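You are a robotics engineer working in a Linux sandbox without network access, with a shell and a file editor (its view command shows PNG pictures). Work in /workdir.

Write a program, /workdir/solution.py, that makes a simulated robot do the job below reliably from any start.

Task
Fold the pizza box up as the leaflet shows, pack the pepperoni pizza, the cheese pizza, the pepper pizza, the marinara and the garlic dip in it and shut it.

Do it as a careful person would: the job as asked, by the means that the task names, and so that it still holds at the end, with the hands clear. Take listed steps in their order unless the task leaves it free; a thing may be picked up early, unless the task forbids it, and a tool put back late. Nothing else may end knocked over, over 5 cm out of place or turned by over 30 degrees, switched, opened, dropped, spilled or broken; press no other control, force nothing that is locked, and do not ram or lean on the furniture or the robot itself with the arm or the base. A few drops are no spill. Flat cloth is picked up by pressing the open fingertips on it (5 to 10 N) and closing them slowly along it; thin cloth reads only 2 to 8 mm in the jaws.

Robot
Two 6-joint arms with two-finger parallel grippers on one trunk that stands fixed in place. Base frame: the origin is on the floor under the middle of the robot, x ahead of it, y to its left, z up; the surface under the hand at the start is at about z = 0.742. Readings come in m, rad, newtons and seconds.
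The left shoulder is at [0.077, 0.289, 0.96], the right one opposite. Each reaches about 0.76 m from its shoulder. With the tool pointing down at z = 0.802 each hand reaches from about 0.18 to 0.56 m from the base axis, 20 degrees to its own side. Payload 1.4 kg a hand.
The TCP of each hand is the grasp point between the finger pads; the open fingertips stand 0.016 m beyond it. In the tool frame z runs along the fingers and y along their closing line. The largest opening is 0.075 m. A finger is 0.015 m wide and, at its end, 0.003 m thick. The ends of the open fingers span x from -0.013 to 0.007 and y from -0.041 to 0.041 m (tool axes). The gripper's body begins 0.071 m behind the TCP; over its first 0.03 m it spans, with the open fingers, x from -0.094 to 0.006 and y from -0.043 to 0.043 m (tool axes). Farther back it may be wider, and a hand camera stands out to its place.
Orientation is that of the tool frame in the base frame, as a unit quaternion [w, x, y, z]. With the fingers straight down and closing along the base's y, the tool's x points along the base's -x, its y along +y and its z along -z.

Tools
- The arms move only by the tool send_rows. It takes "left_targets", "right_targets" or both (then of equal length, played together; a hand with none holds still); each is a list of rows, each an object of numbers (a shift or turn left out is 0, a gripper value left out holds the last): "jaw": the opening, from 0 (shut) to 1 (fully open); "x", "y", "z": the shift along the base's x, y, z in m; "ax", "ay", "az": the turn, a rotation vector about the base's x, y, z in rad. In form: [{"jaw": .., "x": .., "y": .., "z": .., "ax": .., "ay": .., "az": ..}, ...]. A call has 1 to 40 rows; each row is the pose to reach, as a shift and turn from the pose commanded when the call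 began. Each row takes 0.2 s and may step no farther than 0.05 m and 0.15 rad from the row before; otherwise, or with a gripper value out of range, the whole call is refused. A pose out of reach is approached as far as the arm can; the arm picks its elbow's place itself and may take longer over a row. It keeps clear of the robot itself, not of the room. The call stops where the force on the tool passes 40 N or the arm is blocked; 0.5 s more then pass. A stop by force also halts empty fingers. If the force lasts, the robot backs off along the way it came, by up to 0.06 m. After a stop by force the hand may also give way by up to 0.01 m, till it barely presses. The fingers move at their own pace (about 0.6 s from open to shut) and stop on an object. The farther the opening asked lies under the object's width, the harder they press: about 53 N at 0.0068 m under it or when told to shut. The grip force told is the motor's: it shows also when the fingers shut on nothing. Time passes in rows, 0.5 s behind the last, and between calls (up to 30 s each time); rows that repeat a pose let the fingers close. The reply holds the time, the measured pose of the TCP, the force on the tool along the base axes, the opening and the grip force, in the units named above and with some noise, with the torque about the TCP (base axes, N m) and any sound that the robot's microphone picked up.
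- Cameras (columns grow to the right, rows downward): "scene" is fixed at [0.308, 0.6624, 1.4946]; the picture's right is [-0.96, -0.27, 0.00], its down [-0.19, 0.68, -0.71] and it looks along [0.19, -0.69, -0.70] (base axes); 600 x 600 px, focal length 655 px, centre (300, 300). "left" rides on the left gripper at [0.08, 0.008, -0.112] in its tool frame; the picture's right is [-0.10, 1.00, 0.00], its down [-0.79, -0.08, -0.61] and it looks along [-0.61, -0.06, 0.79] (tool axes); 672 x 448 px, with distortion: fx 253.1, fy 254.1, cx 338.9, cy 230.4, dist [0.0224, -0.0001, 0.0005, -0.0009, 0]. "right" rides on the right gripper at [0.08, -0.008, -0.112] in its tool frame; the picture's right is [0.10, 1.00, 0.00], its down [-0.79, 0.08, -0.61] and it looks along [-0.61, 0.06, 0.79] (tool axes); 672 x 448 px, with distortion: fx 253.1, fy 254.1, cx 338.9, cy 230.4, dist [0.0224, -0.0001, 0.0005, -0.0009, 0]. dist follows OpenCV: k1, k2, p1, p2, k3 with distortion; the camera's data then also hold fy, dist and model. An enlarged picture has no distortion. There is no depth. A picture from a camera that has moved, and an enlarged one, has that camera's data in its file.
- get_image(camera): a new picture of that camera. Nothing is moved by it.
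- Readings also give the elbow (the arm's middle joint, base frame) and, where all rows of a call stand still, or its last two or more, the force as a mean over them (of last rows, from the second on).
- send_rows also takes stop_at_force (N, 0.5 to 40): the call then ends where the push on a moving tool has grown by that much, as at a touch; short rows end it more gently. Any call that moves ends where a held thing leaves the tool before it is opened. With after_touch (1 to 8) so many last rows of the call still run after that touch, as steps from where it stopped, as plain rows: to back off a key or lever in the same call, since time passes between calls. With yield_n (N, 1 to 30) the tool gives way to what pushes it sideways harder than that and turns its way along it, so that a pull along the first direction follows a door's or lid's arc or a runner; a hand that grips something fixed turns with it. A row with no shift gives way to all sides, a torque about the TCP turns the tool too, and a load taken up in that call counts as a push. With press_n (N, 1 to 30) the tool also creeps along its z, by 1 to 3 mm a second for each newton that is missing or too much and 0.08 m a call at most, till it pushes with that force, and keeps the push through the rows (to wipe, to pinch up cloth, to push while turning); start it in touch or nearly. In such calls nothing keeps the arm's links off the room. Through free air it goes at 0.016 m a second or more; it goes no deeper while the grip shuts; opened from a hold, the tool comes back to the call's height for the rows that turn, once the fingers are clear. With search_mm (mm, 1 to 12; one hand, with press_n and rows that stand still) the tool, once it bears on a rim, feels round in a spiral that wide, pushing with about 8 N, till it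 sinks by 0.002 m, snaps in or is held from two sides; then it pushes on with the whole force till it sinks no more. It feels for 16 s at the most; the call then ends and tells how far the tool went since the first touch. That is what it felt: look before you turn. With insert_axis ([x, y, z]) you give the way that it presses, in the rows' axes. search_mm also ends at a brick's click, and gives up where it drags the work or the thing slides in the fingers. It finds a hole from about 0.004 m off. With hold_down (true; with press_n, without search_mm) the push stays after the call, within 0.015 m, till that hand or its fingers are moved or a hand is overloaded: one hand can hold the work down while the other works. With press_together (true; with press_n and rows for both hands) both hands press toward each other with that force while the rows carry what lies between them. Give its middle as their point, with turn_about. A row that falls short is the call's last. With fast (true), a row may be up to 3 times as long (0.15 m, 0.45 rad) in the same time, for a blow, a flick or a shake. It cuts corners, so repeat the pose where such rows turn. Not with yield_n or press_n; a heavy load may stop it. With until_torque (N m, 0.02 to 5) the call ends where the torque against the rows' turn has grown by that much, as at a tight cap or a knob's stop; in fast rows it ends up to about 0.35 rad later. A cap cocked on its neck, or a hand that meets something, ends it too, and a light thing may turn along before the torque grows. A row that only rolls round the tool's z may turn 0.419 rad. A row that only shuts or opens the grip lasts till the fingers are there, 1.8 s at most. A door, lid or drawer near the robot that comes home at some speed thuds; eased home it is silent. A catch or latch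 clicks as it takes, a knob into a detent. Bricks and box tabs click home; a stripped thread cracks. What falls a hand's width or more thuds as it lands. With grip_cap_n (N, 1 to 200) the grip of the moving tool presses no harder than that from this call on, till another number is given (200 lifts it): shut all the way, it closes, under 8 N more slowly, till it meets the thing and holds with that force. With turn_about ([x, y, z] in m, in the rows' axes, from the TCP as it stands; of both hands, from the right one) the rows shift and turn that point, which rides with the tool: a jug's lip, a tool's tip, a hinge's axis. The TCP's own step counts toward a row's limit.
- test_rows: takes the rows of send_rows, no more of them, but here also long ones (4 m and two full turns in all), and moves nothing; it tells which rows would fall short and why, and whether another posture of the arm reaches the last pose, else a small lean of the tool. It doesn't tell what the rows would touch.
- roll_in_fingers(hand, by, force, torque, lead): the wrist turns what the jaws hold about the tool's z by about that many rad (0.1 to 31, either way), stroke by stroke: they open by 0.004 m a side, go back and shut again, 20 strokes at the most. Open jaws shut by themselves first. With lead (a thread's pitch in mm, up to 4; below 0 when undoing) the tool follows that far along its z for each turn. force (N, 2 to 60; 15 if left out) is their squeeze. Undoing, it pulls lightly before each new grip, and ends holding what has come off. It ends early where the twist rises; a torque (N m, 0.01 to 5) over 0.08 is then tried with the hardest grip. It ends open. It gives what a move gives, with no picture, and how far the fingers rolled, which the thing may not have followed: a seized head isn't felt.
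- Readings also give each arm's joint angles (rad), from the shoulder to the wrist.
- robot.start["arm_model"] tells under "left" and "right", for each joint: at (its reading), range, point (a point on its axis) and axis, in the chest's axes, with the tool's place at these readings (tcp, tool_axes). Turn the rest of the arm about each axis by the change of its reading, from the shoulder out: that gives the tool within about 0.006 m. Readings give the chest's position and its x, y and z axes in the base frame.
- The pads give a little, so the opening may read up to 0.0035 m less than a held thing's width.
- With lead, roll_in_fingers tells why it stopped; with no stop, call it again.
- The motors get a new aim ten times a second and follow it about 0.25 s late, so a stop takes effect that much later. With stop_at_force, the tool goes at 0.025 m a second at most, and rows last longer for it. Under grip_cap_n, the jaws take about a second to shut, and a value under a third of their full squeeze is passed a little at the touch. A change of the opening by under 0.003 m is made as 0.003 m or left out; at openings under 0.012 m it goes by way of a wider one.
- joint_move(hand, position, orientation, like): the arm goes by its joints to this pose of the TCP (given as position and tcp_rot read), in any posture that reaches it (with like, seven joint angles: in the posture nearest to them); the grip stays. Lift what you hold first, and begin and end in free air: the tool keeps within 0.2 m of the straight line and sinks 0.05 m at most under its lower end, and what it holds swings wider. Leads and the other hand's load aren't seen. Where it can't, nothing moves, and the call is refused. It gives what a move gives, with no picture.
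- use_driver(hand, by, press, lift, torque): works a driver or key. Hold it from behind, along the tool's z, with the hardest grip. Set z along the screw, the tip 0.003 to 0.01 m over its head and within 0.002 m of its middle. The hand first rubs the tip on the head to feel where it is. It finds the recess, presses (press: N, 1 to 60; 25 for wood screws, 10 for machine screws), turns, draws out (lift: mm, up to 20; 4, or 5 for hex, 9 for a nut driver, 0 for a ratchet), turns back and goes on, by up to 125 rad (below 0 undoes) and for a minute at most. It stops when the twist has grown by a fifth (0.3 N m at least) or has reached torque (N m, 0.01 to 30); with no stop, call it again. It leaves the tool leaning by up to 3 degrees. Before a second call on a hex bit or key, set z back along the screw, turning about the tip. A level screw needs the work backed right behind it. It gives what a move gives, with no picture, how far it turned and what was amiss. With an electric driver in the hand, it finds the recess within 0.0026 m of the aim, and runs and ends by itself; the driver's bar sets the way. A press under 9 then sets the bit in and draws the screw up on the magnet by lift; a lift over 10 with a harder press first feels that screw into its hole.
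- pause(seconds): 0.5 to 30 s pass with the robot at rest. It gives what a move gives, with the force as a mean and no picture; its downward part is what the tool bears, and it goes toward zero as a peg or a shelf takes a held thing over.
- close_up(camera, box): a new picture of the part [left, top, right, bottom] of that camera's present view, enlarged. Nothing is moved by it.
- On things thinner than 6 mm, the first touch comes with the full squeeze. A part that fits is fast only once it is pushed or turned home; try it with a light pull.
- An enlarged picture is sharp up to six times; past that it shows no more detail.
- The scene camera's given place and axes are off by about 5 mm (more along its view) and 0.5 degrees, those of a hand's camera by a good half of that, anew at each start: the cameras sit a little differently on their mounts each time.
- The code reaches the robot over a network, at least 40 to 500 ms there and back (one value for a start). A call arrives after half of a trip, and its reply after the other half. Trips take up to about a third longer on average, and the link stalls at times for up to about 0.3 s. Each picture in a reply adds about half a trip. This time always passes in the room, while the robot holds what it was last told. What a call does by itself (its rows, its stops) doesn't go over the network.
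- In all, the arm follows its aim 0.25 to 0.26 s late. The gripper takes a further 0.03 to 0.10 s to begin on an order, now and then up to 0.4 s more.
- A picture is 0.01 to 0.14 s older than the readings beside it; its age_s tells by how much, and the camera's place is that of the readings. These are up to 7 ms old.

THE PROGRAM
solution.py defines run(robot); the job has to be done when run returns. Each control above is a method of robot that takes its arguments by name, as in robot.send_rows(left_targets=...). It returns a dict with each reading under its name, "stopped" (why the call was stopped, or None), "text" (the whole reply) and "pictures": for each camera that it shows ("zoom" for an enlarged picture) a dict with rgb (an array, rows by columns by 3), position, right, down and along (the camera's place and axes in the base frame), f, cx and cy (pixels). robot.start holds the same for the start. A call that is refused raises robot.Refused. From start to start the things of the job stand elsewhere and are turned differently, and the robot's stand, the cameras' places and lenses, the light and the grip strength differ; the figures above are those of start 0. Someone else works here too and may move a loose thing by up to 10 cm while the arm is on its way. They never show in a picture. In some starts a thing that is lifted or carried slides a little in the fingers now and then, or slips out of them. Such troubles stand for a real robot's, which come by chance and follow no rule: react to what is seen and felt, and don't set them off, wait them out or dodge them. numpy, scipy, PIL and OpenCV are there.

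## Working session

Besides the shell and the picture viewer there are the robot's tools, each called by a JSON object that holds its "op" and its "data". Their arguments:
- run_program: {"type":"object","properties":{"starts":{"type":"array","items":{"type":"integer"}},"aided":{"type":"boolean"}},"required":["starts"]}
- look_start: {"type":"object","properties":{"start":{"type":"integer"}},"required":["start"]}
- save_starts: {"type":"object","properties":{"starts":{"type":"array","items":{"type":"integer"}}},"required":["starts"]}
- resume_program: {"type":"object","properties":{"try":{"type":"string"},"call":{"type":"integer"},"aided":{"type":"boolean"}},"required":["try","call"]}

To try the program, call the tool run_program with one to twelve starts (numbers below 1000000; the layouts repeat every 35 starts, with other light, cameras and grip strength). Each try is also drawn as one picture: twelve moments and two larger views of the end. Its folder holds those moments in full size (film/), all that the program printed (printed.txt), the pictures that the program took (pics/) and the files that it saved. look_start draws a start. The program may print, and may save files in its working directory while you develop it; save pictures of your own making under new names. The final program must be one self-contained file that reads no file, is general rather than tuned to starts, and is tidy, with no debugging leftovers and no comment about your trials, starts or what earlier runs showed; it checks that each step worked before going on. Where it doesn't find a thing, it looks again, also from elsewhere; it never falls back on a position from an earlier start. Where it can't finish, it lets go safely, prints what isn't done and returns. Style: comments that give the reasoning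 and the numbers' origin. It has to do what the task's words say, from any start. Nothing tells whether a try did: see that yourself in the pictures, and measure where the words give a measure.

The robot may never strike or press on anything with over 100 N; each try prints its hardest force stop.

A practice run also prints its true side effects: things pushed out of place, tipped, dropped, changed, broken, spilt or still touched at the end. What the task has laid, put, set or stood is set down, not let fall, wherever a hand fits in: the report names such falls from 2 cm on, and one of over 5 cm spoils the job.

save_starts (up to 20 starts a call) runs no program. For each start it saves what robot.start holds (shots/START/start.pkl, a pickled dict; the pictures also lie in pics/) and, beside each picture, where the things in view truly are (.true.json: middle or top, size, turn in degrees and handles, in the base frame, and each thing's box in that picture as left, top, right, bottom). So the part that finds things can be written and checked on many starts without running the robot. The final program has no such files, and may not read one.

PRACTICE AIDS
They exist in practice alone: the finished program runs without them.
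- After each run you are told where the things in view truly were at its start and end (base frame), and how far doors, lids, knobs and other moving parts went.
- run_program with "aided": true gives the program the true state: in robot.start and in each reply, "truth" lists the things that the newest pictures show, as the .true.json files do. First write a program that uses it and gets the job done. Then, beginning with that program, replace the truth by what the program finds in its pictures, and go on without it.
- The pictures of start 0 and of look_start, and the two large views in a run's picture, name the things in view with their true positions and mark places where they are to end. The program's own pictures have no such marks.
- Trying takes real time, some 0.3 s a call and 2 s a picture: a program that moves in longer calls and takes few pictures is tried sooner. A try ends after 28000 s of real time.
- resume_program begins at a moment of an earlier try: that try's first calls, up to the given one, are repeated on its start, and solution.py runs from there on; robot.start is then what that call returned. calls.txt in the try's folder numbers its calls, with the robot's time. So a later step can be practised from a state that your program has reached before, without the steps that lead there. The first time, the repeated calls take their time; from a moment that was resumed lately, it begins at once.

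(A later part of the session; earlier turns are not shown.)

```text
truly, at the end (base frame, m): pizza box middle [0.35, -0.157, 0.748], turned -68.0 degrees; pepperoni pizza middle [0.359, -0.104, 0.759], turned 22.0 degrees; pizza box inside top [0.351, -0.157, 0.749], turned -68.0 degrees; cheese pizza middle [0.376, -0.153, 0.759], turned 21.0 degrees; pepper pizza middle [0.395, -0.197, 0.759], turned -160.0 degrees; marinara middle [0.329, -0.205, 0.76], turned -127.0 degrees; garlic dip middle [0.301, -0.134, 0.76], turned -25.0 degrees; folded orange t-shirt middle [0.286, -0.413, 0.777], turned -95.0 degrees; orange t-shirt middle [0.399, 0.347, 0.773], its own corners (two of the hem, then the upper outer ends) [[0.416, 0.289, 0.752], [0.373, 0.32, 0.748], [0.434, 0.352, 0.747], [0.254, 0.362, 0.754]], the middle of its top edge [0.366, 0.391, 0.748], 20% lying open; folded orange t-shirt middle [0.283, -0.421, 0.757], turned -98.0 degrees; pizza box right side middle [0.384, -0.242, 0.773], turned to 90.3 degrees (shut 90.0, open 0.0); pizza box right lid wing middle [0.386, -0.235, 0.775], turned to 92.7 degrees (shut 90.0, open 0.0); pizza box wall top middle [0.281, -0.185, 0.797], turned to 86.4 degrees (shut 90.0, open 0.0); pizza box front wall middle [0.278, -0.186, 0.773], turned to 89.4 degrees (shut 90.0, open 0.0); pizza box inner wall middle [0.285, -0.183, 0.773], turned to 92.8 degrees (shut 90.0, open 0.0); prize tray middle [0.504, -0.43, 0.761], turned -96.0 degrees
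truly, parts that move: pizza box front wall turns from 90 (shut) to 0 (open) degrees: -0 at the start, -4.1 to 90.7 on the way, 89.4 at the end; pizza box left front ear turns from 90 (shut) to 0 (open) degrees: -0 at the start, -46.6 to 137.5 on the way, 89.6 at the end; pizza box wall top turns from 90 (shut) to 0 (open) degrees: -0 at the start, -0.3 to 88.5 on the way, 86.4 at the end; pizza box left side turns from 90 (shut) to 0 (open) degrees: 0 at the start, 0 to 152.7 on the way, 89.7 at the end; pizza box inner wall turns from 90 (shut) to 0 (open) degrees: 0 at the start, 0 to 154.9 on the way, 92.8 at the end; pizza box back wall turns from 90 (shut) to 0 (open) degrees: -0 at the start, -1.2 to 90.5 on the way, 87.6 at the end; pizza box right front ear turns from 90 (shut) to 0 (open) degrees: -0 at the start, -41.2 to 140 on the way, 89.6 at the end; pizza box left back ear turns from 90 (shut) to 0 (open) degrees: 0 at the start, -47.1 to 146.3 on the way, 89.4 at the end
Trouble when trying to pack the pepperoni pizza: the pepperoni pizza isn't in the left hand
Trouble when trying to pack the pepperoni pizza: the pepperoni pizza isn't in the left hand

start 46: the program ran to its end; ended at 2686 s after 808 calls; force stops 0; side effects: none; picture: runs/087_start46/film.png
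truly, at the start (base frame, m): pizza box middle [0.408, -0.095, 0.738], turned -96.0 degrees; pepperoni pizza middle [0.57, 0.159, 0.754], turned -91.0 degrees; pizza box inside top [0.409, -0.095, 0.74], turned -96.0 degrees; cheese pizza middle [0.496, 0.161, 0.754], turned -89.0 degrees; pepper pizza middle [0.422, 0.163, 0.754], turned -92.0 degrees; marinara middle [0.351, 0.205, 0.755], turned -92.0 degrees; garlic dip middle [0.349, 0.126, 0.755], turned -92.0 degrees; pizza box front wall middle [0.307, -0.083, 0.738], turned to -0.0 degrees (shut 90.0, open 0.0); pizza box wall top middle [0.279, -0.08, 0.738], turned to -0.0 degrees (shut 90.0, open 0.0); pizza box inner wall middle [0.252, -0.077, 0.738], turned to 0.0 degrees (shut 90.0, open 0.0); pizza box right front ear middle [0.293, -0.199, 0.738], turned to -0.0 degrees (shut 90.0, open 0.0); pizza box left front ear middle [0.319, 0.032, 0.738], turned to -0.0 degrees (shut 90.0, open 0.0); pizza box right side middle [0.395, -0.21, 0.738], turned to 0.0 degrees (shut 90.0, open 0.0); pizza box left side middle [0.421, 0.021, 0.738], turned to 0.0 degrees (shut 90.0, open 0.0); pizza box back wall middle [0.508, -0.106, 0.738], turned to -0.0 degrees (shut 90.0, open 0.0); pizza box right back ear middle [0.495, -0.221, 0.738], turned to 0.0 degrees (shut 90.0, open 0.0)
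truly, at the end (base frame, m): pizza box middle [0.348, -0.085, 0.738], turned -78.0 degrees; pizza box inside top [0.35, -0.084, 0.74], turned -78.0 degrees; pepper pizza middle [0.387, -0.133, 0.749], turned 11.0 degrees; marinara middle [0.32, -0.132, 0.75], turned 9.0 degrees; garlic dip middle [0.304, -0.054, 0.75], turned 9.0 degrees; folded orange t-shirt middle [0.322, -0.356, 0.768], turned -96.0 degrees; orange t-shirt middle [0.371, 0.416, 0.763], its own corners (two of the hem, then the upper outer ends) [[0.393, 0.36, 0.742], [0.347, 0.387, 0.738], [0.405, 0.425, 0.738], [0.225, 0.417, 0.744]], the middle of its top edge [0.333, 0.456, 0.738], 20% lying open; folded orange t-shirt middle [0.327, -0.365, 0.747], turned -94.0 degrees; pizza box right side middle [0.367, -0.175, 0.763], turned to 89.3 degrees (shut 90.0, open 0.0); pizza box right lid wing middle [0.369, -0.168, 0.768], turned to 93.8 degrees (shut 90.0, open 0.0); pizza box right front ear middle [0.289, -0.161, 0.763], turned to 89.6 degrees (shut 90.0, open 0.0); prize tray middle [0.552, -0.348, 0.752], turned -91.0 degrees; crayons middle [0.568, 0.403, 0.747], turned -85.0 degrees; pizza box right back ear middle [0.433, -0.133, 0.763], turned to 89.4 degrees (shut 90.0, open 0.0); pizza box wall top middle [0.276, -0.1, 0.788], turned to 85.6 degrees (shut 90.0, open 0.0); wooden serving board middle [0.455, 0.163, 0.741], turned -92.0 degrees
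truly, parts that move: pizza box front wall turns from 90 (shut) to 0 (open) degrees: -0 at the start, -3.1 to 90.7 on the way, 89.4 at the end; pizza box wall top turns from 90 (shut) to 0 (open) degrees: -0 at the start, -0.4 to 87.6 on the way, 85.6 at the end; pizza box inner wall turns from 90 (shut) to 0 (open) degrees: 0 at the start, 0 to 154.9 on the way, 93.5 at the end; pizza box right front ear turns from 90 (shut) to 0 (open) degrees: -0 at the start, -27.8 to 140 on the way, 89.6 at the end; pizza box left front ear turns from 90 (shut) to 0 (open) degrees: -0 at the start, -47 to 140.1 on the way, 89.6 at the end; pizza box right side turns from 90 (shut) to 0 (open) degrees: 0 at the start, 0 to 148.2 on the way, 89.3 at the end; pizza box left side turns from 90 (shut) to 0 (open) degrees: 0 at the start, 0 to 152.8 on the way, 89.3 at the end; pizza box back wall turns from 90 (shut) to 0 (open) degrees: -0 at the start, -1.3 to 90.5 on the way, 87.5 at the end

start 49: the program ran to its end; ended at 3375 s after 931 calls; force stops 0; side effects: none; picture: runs/087_start49/film.png
truly, at the start (base frame, m): pizza box middle [0.374, -0.145, 0.749], turned -76.0 degrees; pepperoni pizza middle [0.571, 0.135, 0.765], turned -86.0 degrees; pizza box inside top [0.376, -0.145, 0.75], turned -76.0 degrees; cheese pizza middle [0.497, 0.131, 0.765], turned -85.0 degrees; pepper pizza middle [0.423, 0.128, 0.765], turned -88.0 degrees; marinara middle [0.349, 0.164, 0.766], turned -87.0 degrees; garlic dip middle [0.353, 0.084, 0.766], turned -87.0 degrees; pizza box left front ear middle [0.247, -0.057, 0.749], turned to -0.0 degrees (shut 90.0, open 0.0); orange t-shirt middle [0.348, 0.369, 0.774], its own corners (two of the hem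, then the upper outer ends) [[0.373, 0.315, 0.753], [0.325, 0.339, 0.749], [0.381, 0.38, 0.748], [0.202, 0.361, 0.754]], the middle of its top edge [0.308, 0.407, 0.749], 20% lying open; pizza box left side middle [0.347, -0.032, 0.749], turned to 0.0 degrees (shut 90.0, open 0.0); pizza box front wall middle [0.276, -0.17, 0.749], turned to -0.0 degrees (shut 90.0, open 0.0); pizza box wall top middle [0.249, -0.176, 0.749], turned to -0.0 degrees (shut 90.0, open 0.0); pizza box inner wall middle [0.222, -0.183, 0.749], turned to 0.0 degrees (shut 90.0, open 0.0); wooden serving board middle [0.456, 0.129, 0.751], turned -87.0 degrees; pizza box left back ear middle [0.445, -0.009, 0.749], turned to 0.0 degrees (shut 90.0, open 0.0); yo-yo middle [0.56, 0.264, 0.763], turned -87.0 degrees
truly, at the end (base frame, m): pizza box middle [0.355, -0.149, 0.749], turned -68.0 degrees; pepper pizza middle [0.401, -0.194, 0.76], turned -158.0 degrees; marinara middle [0.334, -0.202, 0.761], turned 24.0 degrees; garlic dip middle [0.297, -0.128, 0.761], turned 25.0 degrees; orange t-shirt middle [0.348, 0.369, 0.774], its own corners (two of the hem, then the upper outer ends) [[0.373, 0.315, 0.753], [0.325, 0.339, 0.749], [0.381, 0.38, 0.748], [0.202, 0.361, 0.754]], the middle of its top edge [0.308, 0.407, 0.749], 20% lying open; folded orange t-shirt middle [0.353, -0.415, 0.778], turned -87.0 degrees; folded orange t-shirt middle [0.352, -0.421, 0.757], turned -89.0 degrees; pizza box right lid wing middle [0.39, -0.228, 0.787], turned to 91.8 degrees (shut 90.0, open 0.0); pizza box right side middle [0.389, -0.234, 0.773], turned to 90.8 degrees (shut 90.0, open 0.0); pizza box wall top middle [0.287, -0.176, 0.798], turned to 87.4 degrees (shut 90.0, open 0.0); pizza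 box lid flap middle [0.295, -0.173, 0.792], turned to 90.7 degrees (shut 90.0, open 0.0); pizza box front wall middle [0.284, -0.178, 0.773], turned to 89.4 degrees (shut 90.0, open 0.0); pizza box inner wall middle [0.29, -0.175, 0.774], turned to 91.9 degrees (shut 90.0, open 0.0); pizza box lid middle [0.362, -0.146, 0.805], turned to 87.3 degrees (shut 90.0, open 0.0); pizza box right back ear middle [0.447, -0.181, 0.773], turned to 89.4 degrees (shut 90.0, open 0.0); crayons middle [0.545, 0.369, 0.757], turned -81.0 degrees
truly, parts that move: pizza box left front ear turns from 90 (shut) to 0 (open) degrees: -0 at the start, -54.5 to 137.9 on the way, 89.6 at the end; pizza box left side turns from 90 (shut) to 0 (open) degrees: 0 at the start, 0 to 155 on the way, 89.7 at the end; pizza box front wall turns from 90 (shut) to 0 (open) degrees: -0 at the start, -1 to 90.7 on the way, 89.4 at the end; pizza box wall top turns from 90 (shut) to 0 (open) degrees: -0 at the start, -0 to 91.5 on the way, 87.4 at the end; pizza box inner wall turns from 90 (shut) to 0 (open) degrees: 0 at the start, 0 to 154.9 on the way, 91.9 at the end; pizza box left back ear turns from 90 (shut) to 0 (open) degrees: 0 at the start, -55 to 152 on the way, 89.4 at the end; pizza box right front ear turns from 90 (shut) to 0 (open) degrees: -0 at the start, -42.9 to 139.9 on the way, 89.6 at the end; pizza box right side turns from 90 (shut) to 0 (open) degrees: 0 at the start, 0 to 151.8 on the way, 90.8 at the end

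start 51: the program ran to its end; ended at 2670 s after 845 calls; force stops 0; side effects: none; picture: runs/087_start51/film.png
truly, at the start (base frame, m): pizza box middle [0.324, -0.105, 0.736], turned -93.0 degrees; pepperoni pizza middle [0.617, 0.126, 0.752], turned -89.0 degrees; pizza box inside top [0.326, -0.106, 0.738], turned -93.0 degrees; cheese pizza middle [0.543, 0.126, 0.752], turned -87.0 degrees; pepper pizza middle [0.469, 0.126, 0.752], turned -90.0 degrees; marinara middle [0.396, 0.165, 0.753], turned -90.0 degrees; garlic dip middle [0.397, 0.085, 0.753], turned -90.0 degrees; pizza box front wall middle [0.223, -0.1, 0.736], turned to -0.0 degrees (shut 90.0, open 0.0); pizza box wall top middle [0.195, -0.099, 0.736], turned to -0.0 degrees (shut 90.0, open 0.0); pizza box left front ear middle [0.227, 0.015, 0.736], turned to -0.0 degrees (shut 90.0, open 0.0); pizza box inner wall middle [0.168, -0.098, 0.736], turned to -0.0 degrees (shut 90.0, open 0.0); pizza box left side middle [0.33, 0.011, 0.736], turned to 0.0 degrees (shut 90.0, open 0.0); pizza box right front ear middle [0.216, -0.216, 0.736], turned to -0.0 degrees (shut 90.0, open 0.0); pizza box right side middle [0.318, -0.222, 0.736], turned to 0.0 degrees (shut 90.0, open 0.0); pizza box back wall middle [0.425, -0.11, 0.736], turned to -0.0 degrees (shut 90.0, open 0.0); pizza box left back ear middle [0.43, 0.005, 0.736], turned to 0.0 degrees (shut 90.0, open 0.0)
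truly, at the end (base frame, m): pizza box middle [0.343, -0.104, 0.736], turned -79.0 degrees; pizza box inside top [0.345, -0.103, 0.738], turned -79.0 degrees; pepper pizza middle [0.382, -0.154, 0.747], turned 11.0 degrees; marinara middle [0.315, -0.151, 0.748], turned 9.0 degrees; garlic dip middle [0.3, -0.072, 0.748], turned 9.0 degrees; folded orange t-shirt middle [0.379, -0.398, 0.766], turned -89.0 degrees; orange t-shirt middle [0.404, 0.37, 0.761], its own corners (two of the hem, then the upper outer ends) [[0.427, 0.315, 0.74], [0.38, 0.341, 0.736], [0.437, 0.38, 0.736], [0.258, 0.368, 0.742]], the middle of its top edge [0.365, 0.41, 0.736], 20% lying open; folded orange t-shirt middle [0.377, -0.406, 0.745], turned -91.0 degrees; pizza box right side middle [0.361, -0.193, 0.761], turned to 90.7 degrees (shut 90.0, open 0.0); pizza box right lid wing middle [0.364, -0.187, 0.765], turned to 92.8 degrees (shut 90.0, open 0.0); pizza box right back ear middle [0.427, -0.152, 0.76], turned to 89.5 degrees (shut 90.0, open 0.0); pizza box wall top middle [0.271, -0.118, 0.786], turned to 87.0 degrees (shut 90.0, open 0.0); pizza box lid middle [0.35, -0.102, 0.784], turned to 93.6 degrees (shut 90.0, open 0.0); pizza box lid flap middle [0.279, -0.116, 0.762], turned to 86.1 degrees (shut 90.0, open 0.0); pizza box inner wall middle [0.275, -0.117, 0.762], turned to 92.2 degrees (shut 90.0, open 0.0); pizza box front wall middle [0.268, -0.118, 0.761], turned to 89.4 degrees (shut 90.0, open 0.0)
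truly, parts that move: pizza box front wall turns from 90 (shut) to 0 (open) degrees: -0 at the start, -0.1 to 90.7 on the way, 89.4 at the end; pizza box wall top turns from 90 (shut) to 0 (open) degrees: -0 at the start, -0.3 to 88.9 on the way, 87 at the end; pizza box left front ear turns from 90 (shut) to 0 (open) degrees: -0 at the start, -56.8 to 137.2 on the way, 89.6 at the end; pizza box inner wall turns from 90 (shut) to 0 (open) degrees: -0 at the start, -0 to 154.9 on the way, 92.2 at the end; pizza box left side turns from 90 (shut) to 0 (open) degrees: 0 at the start, 0 to 155.7 on the way, 89.4 at the end; pizza box right front ear turns from 90 (shut) to 0 (open) degrees: -0 at the start, -39.4 to 140.3 on the way, 89.6 at the end; pizza box right side turns from 90 (shut) to 0 (open) degrees: 0 at the start, 0 to 150.9 on the way, 90.7 at the end; pizza box back wall turns from 90 (shut) to 0 (open) degrees: -0 at the start, -6.5 to 90.5 on the way, 87.5 at the end
Trouble when trying to pack the cheese pizza: the cheese pizza isn't in the left hand

start 70: the program ran to its end; ended at 2977 s after 905 calls; force stops 1, the hardest at 40 N; side effects: none; picture: runs/087_start70/film.png
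truly, at the start (base frame, m): pizza box middle [0.313, -0.191, 0.737], turned -96.0 degrees; pepperoni pizza middle [0.594, 0.025, 0.753], turned -93.0 degrees; pizza box inside top [0.315, -0.191, 0.738], turned -96.0 degrees; cheese pizza middle [0.521, 0.03, 0.753], turned -91.0 degrees; pepper pizza middle [0.447, 0.034, 0.753], turned -94.0 degrees; marinara middle [0.377, 0.079, 0.754], turned -94.0 degrees; garlic dip middle [0.372, -0.001, 0.754], turned -94.0 degrees; pizza box back wall middle [0.414, -0.201, 0.737], turned to -0.0 degrees (shut 90.0, open 0.0); pizza box left side middle [0.325, -0.075, 0.737], turned to 0.0 degrees (shut 90.0, open 0.0); pizza box left back ear middle [0.425, -0.085, 0.737], turned to 0.0 degrees (shut 90.0, open 0.0); pizza box front wall middle [0.213, -0.18, 0.737], turned to -0.0 degrees (shut 90.0, open 0.0); pizza box right side middle [0.302, -0.306, 0.737], turned to 0.0 degrees (shut 90.0, open 0.0); pizza box right back ear middle [0.402, -0.316, 0.737], turned to 0.0 degrees (shut 90.0, open 0.0); pizza box lid middle [0.51, -0.211, 0.737], turned to 0.0 degrees (shut 90.0, open 0.0); pizza box wall top middle [0.185, -0.177, 0.737], turned to -0.0 degrees (shut 90.0, open 0.0); pizza box left front ear middle [0.223, -0.065, 0.737], turned to -0.0 degrees (shut 90.0, open 0.0)
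truly, at the end (base frame, m): pizza box middle [0.347, -0.189, 0.737], turned -78.0 degrees; pizza box inside top [0.349, -0.189, 0.738], turned -78.0 degrees; cheese pizza middle [0.373, -0.191, 0.748], turned 11.0 degrees; pepper pizza middle [0.384, -0.241, 0.748], turned -170.0 degrees; marinara middle [0.316, -0.236, 0.749], turned -32.0 degrees; garlic dip middle [0.302, -0.157, 0.749], turned 5.0 degrees; folded orange t-shirt middle [0.339, -0.475, 0.766], turned -94.0 degrees; pizza box right side middle [0.366, -0.279, 0.761], turned to 90.5 degrees (shut 90.0, open 0.0); pizza box right lid wing middle [0.37, -0.272, 0.765], turned to 93.7 degrees (shut 90.0, open 0.0); folded orange t-shirt middle [0.336, -0.483, 0.745], turned -97.0 degrees; orange t-shirt middle [0.44, 0.286, 0.762], its own corners (two of the hem, then the upper outer ends) [[0.457, 0.229, 0.741], [0.414, 0.259, 0.737], [0.474, 0.292, 0.736], [0.295, 0.299, 0.742]], the middle of its top edge [0.406, 0.329, 0.737], 20% lying open; pizza box wall top middle [0.275, -0.205, 0.786], turned to 87.4 degrees (shut 90.0, open 0.0); pizza box lid middle [0.354, -0.188, 0.783], turned to 94.3 degrees (shut 90.0, open 0.0); pizza box right back ear middle [0.432, -0.236, 0.761], turned to 89.5 degrees (shut 90.0, open 0.0); pizza box inner wall middle [0.279, -0.204, 0.762], turned to 91.8 degrees (shut 90.0, open 0.0); pizza box lid flap middle [0.283, -0.203, 0.761], turned to 85.4 degrees (shut 90.0, open 0.0)
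truly, parts that move: pizza box back wall turns from 90 (shut) to 0 (open) degrees: -0 at the start, -1.3 to 90.5 on the way, 87.6 at the end; pizza box left side turns from 90 (shut) to 0 (open) degrees: 0 at the start, 0 to 153.6 on the way, 91.3 at the end; pizza box left back ear turns from 90 (shut) to 0 (open) degrees: 0 at the start, -50.3 to 146.1 on the way, 89.5 at the end; pizza box front wall turns from 90 (shut) to 0 (open) degrees: -0 at the start, -3 to 90.7 on the way, 89.4 at the end; pizza box right side turns from 90 (shut) to 0 (open) degrees: 0 at the start, 0 to 149.7 on the way, 90.5 at the end; pizza box right back ear turns from 90 (shut) to 0 (open) degrees: 0 at the start, -35 to 146.5 on the way, 89.5 at the end; pizza box lid turns from 90 (shut) to 0 (open) degrees: 0 at the start, -0.4 to 94.3 on the way, 94.3 at the end; pizza box wall top turns from 90 (shut) to 0 (open) degrees: -0 at the start, -0.3 to 89.6 on the way, 87.4 at the end
Trouble when trying to fold the left side up: stopped in row 3 (right hand): the force on the tool passed its limit at 40 N (the readings are from after the stop); the commanded pose is now the measured one

start 71: the program ran to its end; ended at 2784 s after 819 calls; force stops 1, the hardest at 40 N; side effects: none; picture: runs/087_start71/film.png
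truly, at the start (base frame, m): pizza box middle [0.388, -0.152, 0.733], turned -93.0 degrees; pepperoni pizza middle [0.556, 0.12, 0.749], turned -90.0 degrees; pizza box inside top [0.389, -0.152, 0.735], turned -93.0 degrees; cheese pizza middle [0.482, 0.121, 0.749], turned -88.0 degrees; pepper pizza middle [0.408, 0.122, 0.749], turned -91.0 degrees; marinara middle [0.337, 0.164, 0.75], turned -91.0 degrees; garlic dip middle [0.335, 0.084, 0.75], turned -91.0 degrees; pizza box front wall middle [0.287, -0.147, 0.733], turned to -0.0 degrees (shut 90.0, open 0.0); pizza box wall top middle [0.259, -0.146, 0.733], turned to -0.0 degrees (shut 90.0, open 0.0); pizza box inner wall middle [0.231, -0.144, 0.733], turned to 0.0 degrees (shut 90.0, open 0.0); orange t-shirt middle [0.348, 0.368, 0.758], its own corners (two of the hem, then the upper outer ends) [[0.37, 0.313, 0.737], [0.324, 0.339, 0.733], [0.382, 0.377, 0.733], [0.202, 0.369, 0.739]], the middle of its top edge [0.31, 0.409, 0.733], 20% lying open; wooden serving board middle [0.441, 0.122, 0.736], turned -91.0 degrees; pizza box right front ear middle [0.28, -0.263, 0.733], turned to -0.0 degrees (shut 90.0, open 0.0); pizza box left front ear middle [0.291, -0.031, 0.733], turned to -0.0 degrees (shut 90.0, open 0.0); pizza box right side middle [0.382, -0.268, 0.733], turned to 0.0 degrees (shut 90.0, open 0.0); pizza box left side middle [0.394, -0.036, 0.733], turned to 0.0 degrees (shut 90.0, open 0.0)
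truly, at the end (base frame, m): pizza box middle [0.34, -0.15, 0.733], turned -67.0 degrees; pizza box inside top [0.341, -0.149, 0.735], turned -67.0 degrees; pepper pizza middle [0.387, -0.193, 0.744], turned -157.0 degrees; marinara middle [0.318, -0.201, 0.745], turned -139.0 degrees; garlic dip middle [0.289, -0.128, 0.745], turned 20.0 degrees; folded orange t-shirt middle [0.299, -0.414, 0.763], turned -96.0 degrees; orange t-shirt middle [0.348, 0.368, 0.758], its own corners (two of the hem, then the upper outer ends) [[0.37, 0.313, 0.737], [0.324, 0.339, 0.733], [0.382, 0.377, 0.733], [0.202, 0.369, 0.739]], the middle of its top edge [0.31, 0.409, 0.733], 20% lying open; folded orange t-shirt middle [0.3, -0.419, 0.742], turned -95.0 degrees; pizza box right side middle [0.375, -0.234, 0.758], turned to 89.8 degrees (shut 90.0, open 0.0); pizza box right lid wing middle [0.377, -0.227, 0.76], turned to 93.7 degrees (shut 90.0, open 0.0); pizza box wall top middle [0.272, -0.178, 0.782], turned to 86.5 degrees (shut 90.0, open 0.0); pizza box front wall middle [0.269, -0.179, 0.758], turned to 89.4 degrees (shut 90.0, open 0.0); pizza box inner wall middle [0.275, -0.177, 0.759], turned to 92.6 degrees (shut 90.0, open 0.0); pizza box lid flap middle [0.279, -0.175, 0.755], turned to 85.6 degrees (shut 90.0, open 0.0); pizza box lid middle [0.346, -0.147, 0.779], turned to 94.2 degrees (shut 90.0, open 0.0); prize tray middle [0.527, -0.395, 0.747], turned -91.0 degrees
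truly, parts that move: pizza box front wall turns from 90 (shut) to 0 (open) degrees: -0 at the start, -0.4 to 90.7 on the way, 89.4 at the end; pizza box wall top turns from 90 (shut) to 0 (open) degrees: -0 at the start, -0.3 to 88.6 on the way, 86.5 at the end; pizza box inner wall turns from 90 (shut) to 0 (open) degrees: 0 at the start, 0 to 154.8 on the way, 92.6 at the end; pizza box right front ear turns from 90 (shut) to 0 (open) degrees: -0 at the start, -27.5 to 140.1 on the way, 89.6 at the end; pizza box left front ear turns from 90 (shut) to 0 (open) degrees: -0 at the start, -50.4 to 136.8 on the way, 89.6 at the end; pizza box right side turns from 90 (shut) to 0 (open) degrees: 0 at the start, 0 to 147.7 on the way, 89.8 at the end; pizza box left side turns from 90 (shut) to 0 (open) degrees: 0 at the start, 0 to 153.8 on the way, 89.6 at the end; pizza box right back ear turns from 90 (shut) to 0 (open) degrees: 0 at the start, -27.8 to 147.1 on the way, 89.5 at the end
Trouble when trying to fold the left side up: stopped in row 10 (right hand): the force on the tool passed its limit at 40 N (the readings are from after the stop); the commanded pose is now the measured one

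start 85: the program ran to its end; ended at 35 s after 10 calls; force stops 0; side effects: none; picture: runs/087_start85/film.png
truly, at the start (base frame, m): pizza box middle [0.465, -0.183, 0.74], turned -87.0 degrees; pepperoni pizza middle [0.61, 0.11, 0.756], turned -83.0 degrees; pizza box inside top [0.467, -0.183, 0.741], turned -87.0 degrees; cheese pizza middle [0.537, 0.102, 0.756], turned -81.0 degrees; pepper pizza middle [0.463, 0.094, 0.756], turned -84.0 degrees; marinara middle [0.387, 0.126, 0.757], turned -84.0 degrees; garlic dip middle [0.396, 0.046, 0.757], turned -84.0 degrees; pizza box left front ear middle [0.357, -0.073, 0.74], turned to -0.0 degrees (shut 90.0, open 0.0); pizza box inner wall middle [0.308, -0.191, 0.74], turned to 0.0 degrees (shut 90.0, open 0.0); pizza box wall top middle [0.336, -0.19, 0.74], turned to -0.0 degrees (shut 90.0, open 0.0); pizza box front wall middle [0.364, -0.188, 0.74], turned to -0.0 degrees (shut 90.0, open 0.0); pizza box left side middle [0.459, -0.067, 0.74], turned to 0.0 degrees (shut 90.0, open 0.0); orange t-shirt middle [0.373, 0.33, 0.765], its own corners (two of the hem, then the upper outer ends) [[0.402, 0.278, 0.744], [0.353, 0.298, 0.74], [0.405, 0.343, 0.739], [0.228, 0.313, 0.745]], the middle of its top edge [0.331, 0.365, 0.74], 20% lying open; pizza box right front ear middle [0.368, -0.304, 0.74], turned to -0.0 degrees (shut 90.0, open 0.0); pizza box left back ear middle [0.56, -0.063, 0.74], turned to 0.0 degrees (shut 90.0, open 0.0); wooden serving board middle [0.496, 0.097, 0.742], turned -84.0 degrees
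truly, at the end (base frame, m): pizza box middle [0.465, -0.183, 0.74], turned -87.0 degrees; pepperoni pizza middle [0.61, 0.11, 0.756], turned -83.0 degrees; pizza box inside top [0.467, -0.183, 0.741], turned -87.0 degrees; cheese pizza middle [0.537, 0.102, 0.756], turned -81.0 degrees; pepper pizza middle [0.463, 0.094, 0.756], turned -84.0 degrees; marinara middle [0.387, 0.126, 0.757], turned -84.0 degrees; garlic dip middle [0.396, 0.046, 0.757], turned -84.0 degrees; pizza box left back ear middle [0.56, -0.063, 0.74], turned to 0.0 degrees (shut 90.0, open 0.0); pizza box left side middle [0.459, -0.067, 0.74], turned to 0.0 degrees (shut 90.0, open 0.0); pizza box back wall middle [0.566, -0.178, 0.74], turned to -0.0 degrees (shut 90.0, open 0.0); pizza box left lid wing middle [0.66, -0.068, 0.74], turned to 0.0 degrees (shut 90.0, open 0.0); pizza box front wall middle [0.364, -0.188, 0.74], turned to -0.0 degrees (shut 90.0, open 0.0); pizza box wall top middle [0.336, -0.19, 0.74], turned to -0.0 degrees (shut 90.0, open 0.0); pizza box inner wall middle [0.308, -0.191, 0.74], turned to 0.0 degrees (shut 90.0, open 0.0); pizza box lid middle [0.662, -0.174, 0.74], turned to 0.0 degrees (shut 90.0, open 0.0); pizza box right front ear middle [0.368, -0.304, 0.74], turned to -0.0 degrees (shut 90.0, open 0.0)
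truly, parts that move: pizza box left front ear turns from 90 (shut) to 0 (open) degrees: -0 at the start, -0 to -0 on the way, -0 at the end; pizza box inner wall turns from 90 (shut) to 0 (open) degrees: 0 at the start, 0 to 0 on the way, 0 at the end; pizza box wall top turns from 90 (shut) to 0 (open) degrees: -0 at the start, -0 to -0 on the way, -0 at the end; pizza box front wall turns from 90 (shut) to 0 (open) degrees: -0 at the start, -0 to -0 on the way, -0 at the end; pizza box left side turns from 90 (shut) to 0 (open) degrees: 0 at the start, 0 to 0 on the way, 0 at the end; pizza box right front ear turns from 90 (shut) to 0 (open) degrees: -0 at the start, -0 to -0 on the way, -0 at the end; pizza box left back ear turns from 90 (shut) to 0 (open) degrees: 0 at the start, 0 to 0 on the way, 0 at the end; pizza box right side turns from 90 (shut) to 0 (open) degrees: 0 at the start, 0 to 0 on the way, 0 at the end
```

```bash
cd /workdir && tools/sm 087 | cut -c1-260 | head -80; echo; tail -30 runs/087_start85/log.txt | cut -c1-240; cat runs/087_start85/printed.txt | head
```

```text
37: | 89 | 86 | 84 | 68 85 | 61 86 | 54 88 | 1 | 90 | 92 | 68 | 41 | 5 | 5 | 4 | 8 | 4 | 181 
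38: | 92 | 89 | 82 | 55 85 | 76 92 | 91 | 1 | 87 | 94 | 69 | 43 | 5 | 8 | 4 | 6 | 6 | 180 
40: | 90 | 88 | 83 | 55 85 | 64 87 | 91 | 1 | 91 | 93 T | 13 68 | 42 | 5 | 3 | 6 | 8 | 7 | 180 
41: T | 18 92 | 87 | 36 85 | 47 85 | 85 92 | 86 92 | 1 | 83 89 | 94 | 67 | 40 | 4 | 8 | 11 | 7 | 6 | 180 
43: | 91 | 88 | 82 | 56 85 | 75 91 | 45 86 | 0 1 | 90 | 93 | 67 | 43 | 4 | 2 | 6 | 5 | 6 | 181 
45: | 90 | 90 | 83 | 56 85 | 76 92 | 45 88 | 1 | 89 | 92 | 66 | 42 | 4 | 8 T | -inf T -inf 4 | 7 | 6 | 180 
46: | 91 | 88 | 36 85 | 46 85 | 85 92 | 86 | 1 | 90 | 93 | 67 | 42 | 5 | 8 | 7 | 6 | 5 | 179 
49: | 92 | 90 | 83 | 68 84 | 63 87 | 91 | 1 | 88 | 93 | 68 | 42 | 10 | 3 | 8 | 6 | 7 | 102 175 180 
51: | 93 | 89 | 81 | 46 85 | 75 90 | 91 | 1 | 88 | 92 | 68 | 42 | 6 T | -inf 4 | 6 | 5 | 6 | 179 
70: T | 0 91 | 88 | 81 | 56 85 | 74 87 | 45 87 | 1 | 89 | 93 | 68 | 42 | 8 | 9 | 8 | 6 | 6 | 181 
71: T | 16 92 | 87 | 83 | 56 85 | 74 87 | 45 87 | 1 | 90 | 93 | 68 | 43 | 5 | 5 | 4 | 5 | 3 | 181 
85: 

  look 000_scene q=0.93 E dbox=[-0.5 11.6  3.9  0.2] T box=(465 -183 740 y3 t0)
  look 003_left q=0.70/0.94front,inner,R E top=-0? inner=-0? dbox=[ 6.2 -1.   3.8 -0.2] 
  look 010_left q=0.86 E dbox=[ 5.5 -3.6  1.7  0. ] 
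Traceback (most recent call last):
  File "solution.py", line 2534, in run
    try: f(robot)
         ~^^^^^^^
  File "solution.py", line 2578, in run
    cell=play(robot)
  File "solution.py", line 2547, in play
    if not saved: survey(cell);mark(cell,'0')
                  ~~~~~~^^^^^^
  File "solution.py", line 2392, in survey
    view = cell.view_of(hand, apply(belief.box, point), 200, heading)
  File "solution.py", line 1307, in view_of
    raise Trouble(f"the {hand} hand finds no place to look from")
<run_path>.Trouble: the left hand finds no place to look from
```

```bash
cd /workdir && cat exp.py; echo ------; cat exp_full.py; echo -----; cat src/14_main.py; wc -l src/*
```

```text
_pl=push_lid
def push_lid(cell,hand,steps,stride,most=3.0):
    if most>4 and int(cell.lane[0,3])%4==0 and not _S.get('missed'):
        _S['missed']=1;note('FORCED MISS');return
    _pl(cell,hand,steps,stride,most)
@guarded
def run(robot):
    cell=play(robot)
    for h in HANDS: cell.park(h)
------
@guarded
def run(robot):
    cell=play(robot)
    for h in HANDS: cell.park(h)
-----
# ---------------------------------------------------------------------------------------------
# The job. Every step ends with a look at the box, and is repeated till that shows it done.
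# ---------------------------------------------------------------------------------------------

def survey(cell):
    """Find the blank, and by it the errors of both arms and all cameras."""
    belief = cell.belief
    find_box(belief, cell.scene)
    for hand in HANDS:
        belief.see_fingertips(View(hand, cell.robot.start["pictures"][hand]))
    for hand, s in zip(HANDS, (1, -1)):
        cell.lane = belief.box
        cell.inspect(hand)
        for point, heading in (((-40, s * 80, 0), s * 30), ((90, s * 70, 0), -s * 30), ((60, -s * 70, 0), -s * 60)):
            view = cell.view_of(hand, apply(belief.box, point), 200, heading)
            belief.see_fingertips(view)
            belief.see_box(view)
    cell.lane = belief.box
    for name in FOOD:
        if name not in cell.food:
            look_for(cell, name)


def lift_lid(cell, attempt):
    if cell.belief["back"] + cell.belief["lid"] < 19:
        tip_box(cell, "back", 60, 340, SETTING)
    raise_lid(cell)


# A step is done when its measure is good; after a second attempt, fair will do.
Job = namedtuple("Job", "text action measure good fair")


def jobs(cell):
    belief = cell.belief

    def angle(*names):
        return lambda: sum(belief[name] for name in names)

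    # The ears must pass under the rolled front wall, and the lid's side flaps inside the walls.
    for side in HANDS:
        yield Job(f"fold the {side} side up", partial(fold_flap, cell, side, FARTHEST), angle(side), 82, 76)
    for ear in ("left front ear", "right front ear"):
        yield Job(f"fold the {ear} in", partial(fold_ear, cell, ear, 138), angle(ear), 70, 62)
    for ear in ("right back ear", "left back ear"):
        yield Job(f"fold the {ear} in", partial(fold_ear, cell, ear, 152), angle(ear), 86, 84)
    yield Job("roll the front wall over and lock it", partial(fold_front, cell), lambda: bool(belief.locked), True, True)
    for side in HANDS:
        yield Job(f"fold the lid's {side} flap", partial(fold_flap, cell, side + " flap", FARTHEST), angle(side + " flap"), 86, 82)
    # The lip is left springy: its pressure on the inner wall is what keeps the lid shut.
    yield Job("fold the lid's front flap", partial(fold_flap, cell, "lip", 112), angle("lip"), 58, 50)
    yield Job("raise the back wall and the lid", partial(lift_lid, cell), angle("back", "lid"), 37, 33)
    for name in WAYS_IN:
        yield Job(f"pack the {name}", partial(pack, cell, name), partial(room_round, cell, name), -2, -10)
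    yield Job("shut the lid", partial(shut_lid, cell), angle("back", "lid"), 176.5, 176)


def insist(cell, job):
    for attempt in range(5):
        try:
            job.action(attempt)
        except (Trouble, cell.robot.Refused) as trouble:
            print(f"Trouble when trying to {job.text}: {trouble}")
            note('TROUBLE',job.text,trouble)    # DEV
            cell.let_go()
            cell.belief.box_may_slide(12)
            cell.inspect(cell.last_moved)
        note(f'JOB {job.text} #{attempt} -> {job.measure():.0f}')    # DEV
        if job.measure() >= (job.fair if attempt else job.good):
            return
    raise Trouble("five attempts have failed")


def run(robot):
    cell = Cell(robot)
    left_to_do = list(jobs(cell))
    try:
        survey(cell)
        while left_to_do:
            insist(cell, left_to_do[0])
            del left_to_do[0]
    except (Trouble, robot.Refused) as trouble:
        print(f"Stopped: {trouble}. Not done: {'; '.join(job.text for job in left_to_do)}.")
        cell.let_go()
    for hand in HANDS:
        with contextlib.suppress(Trouble, robot.Refused):
            cell.park(hand)
    94 src/01_geom.py
   132 src/02_box.py
    61 src/03_arm.py
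    89 src/04_solids.py
    75 src/05_view.py
   342 src/06_belief.py
    56 src/07_find.py
   490 src/08_motion.py
   273 src/09_fold.py
   170 src/10_front.py
   258 src/11_lid.py
   169 src/12_food.py
   168 src/13_pack.py
    87 src/14_main.py
   106 src/dev.py
  2570 total
```

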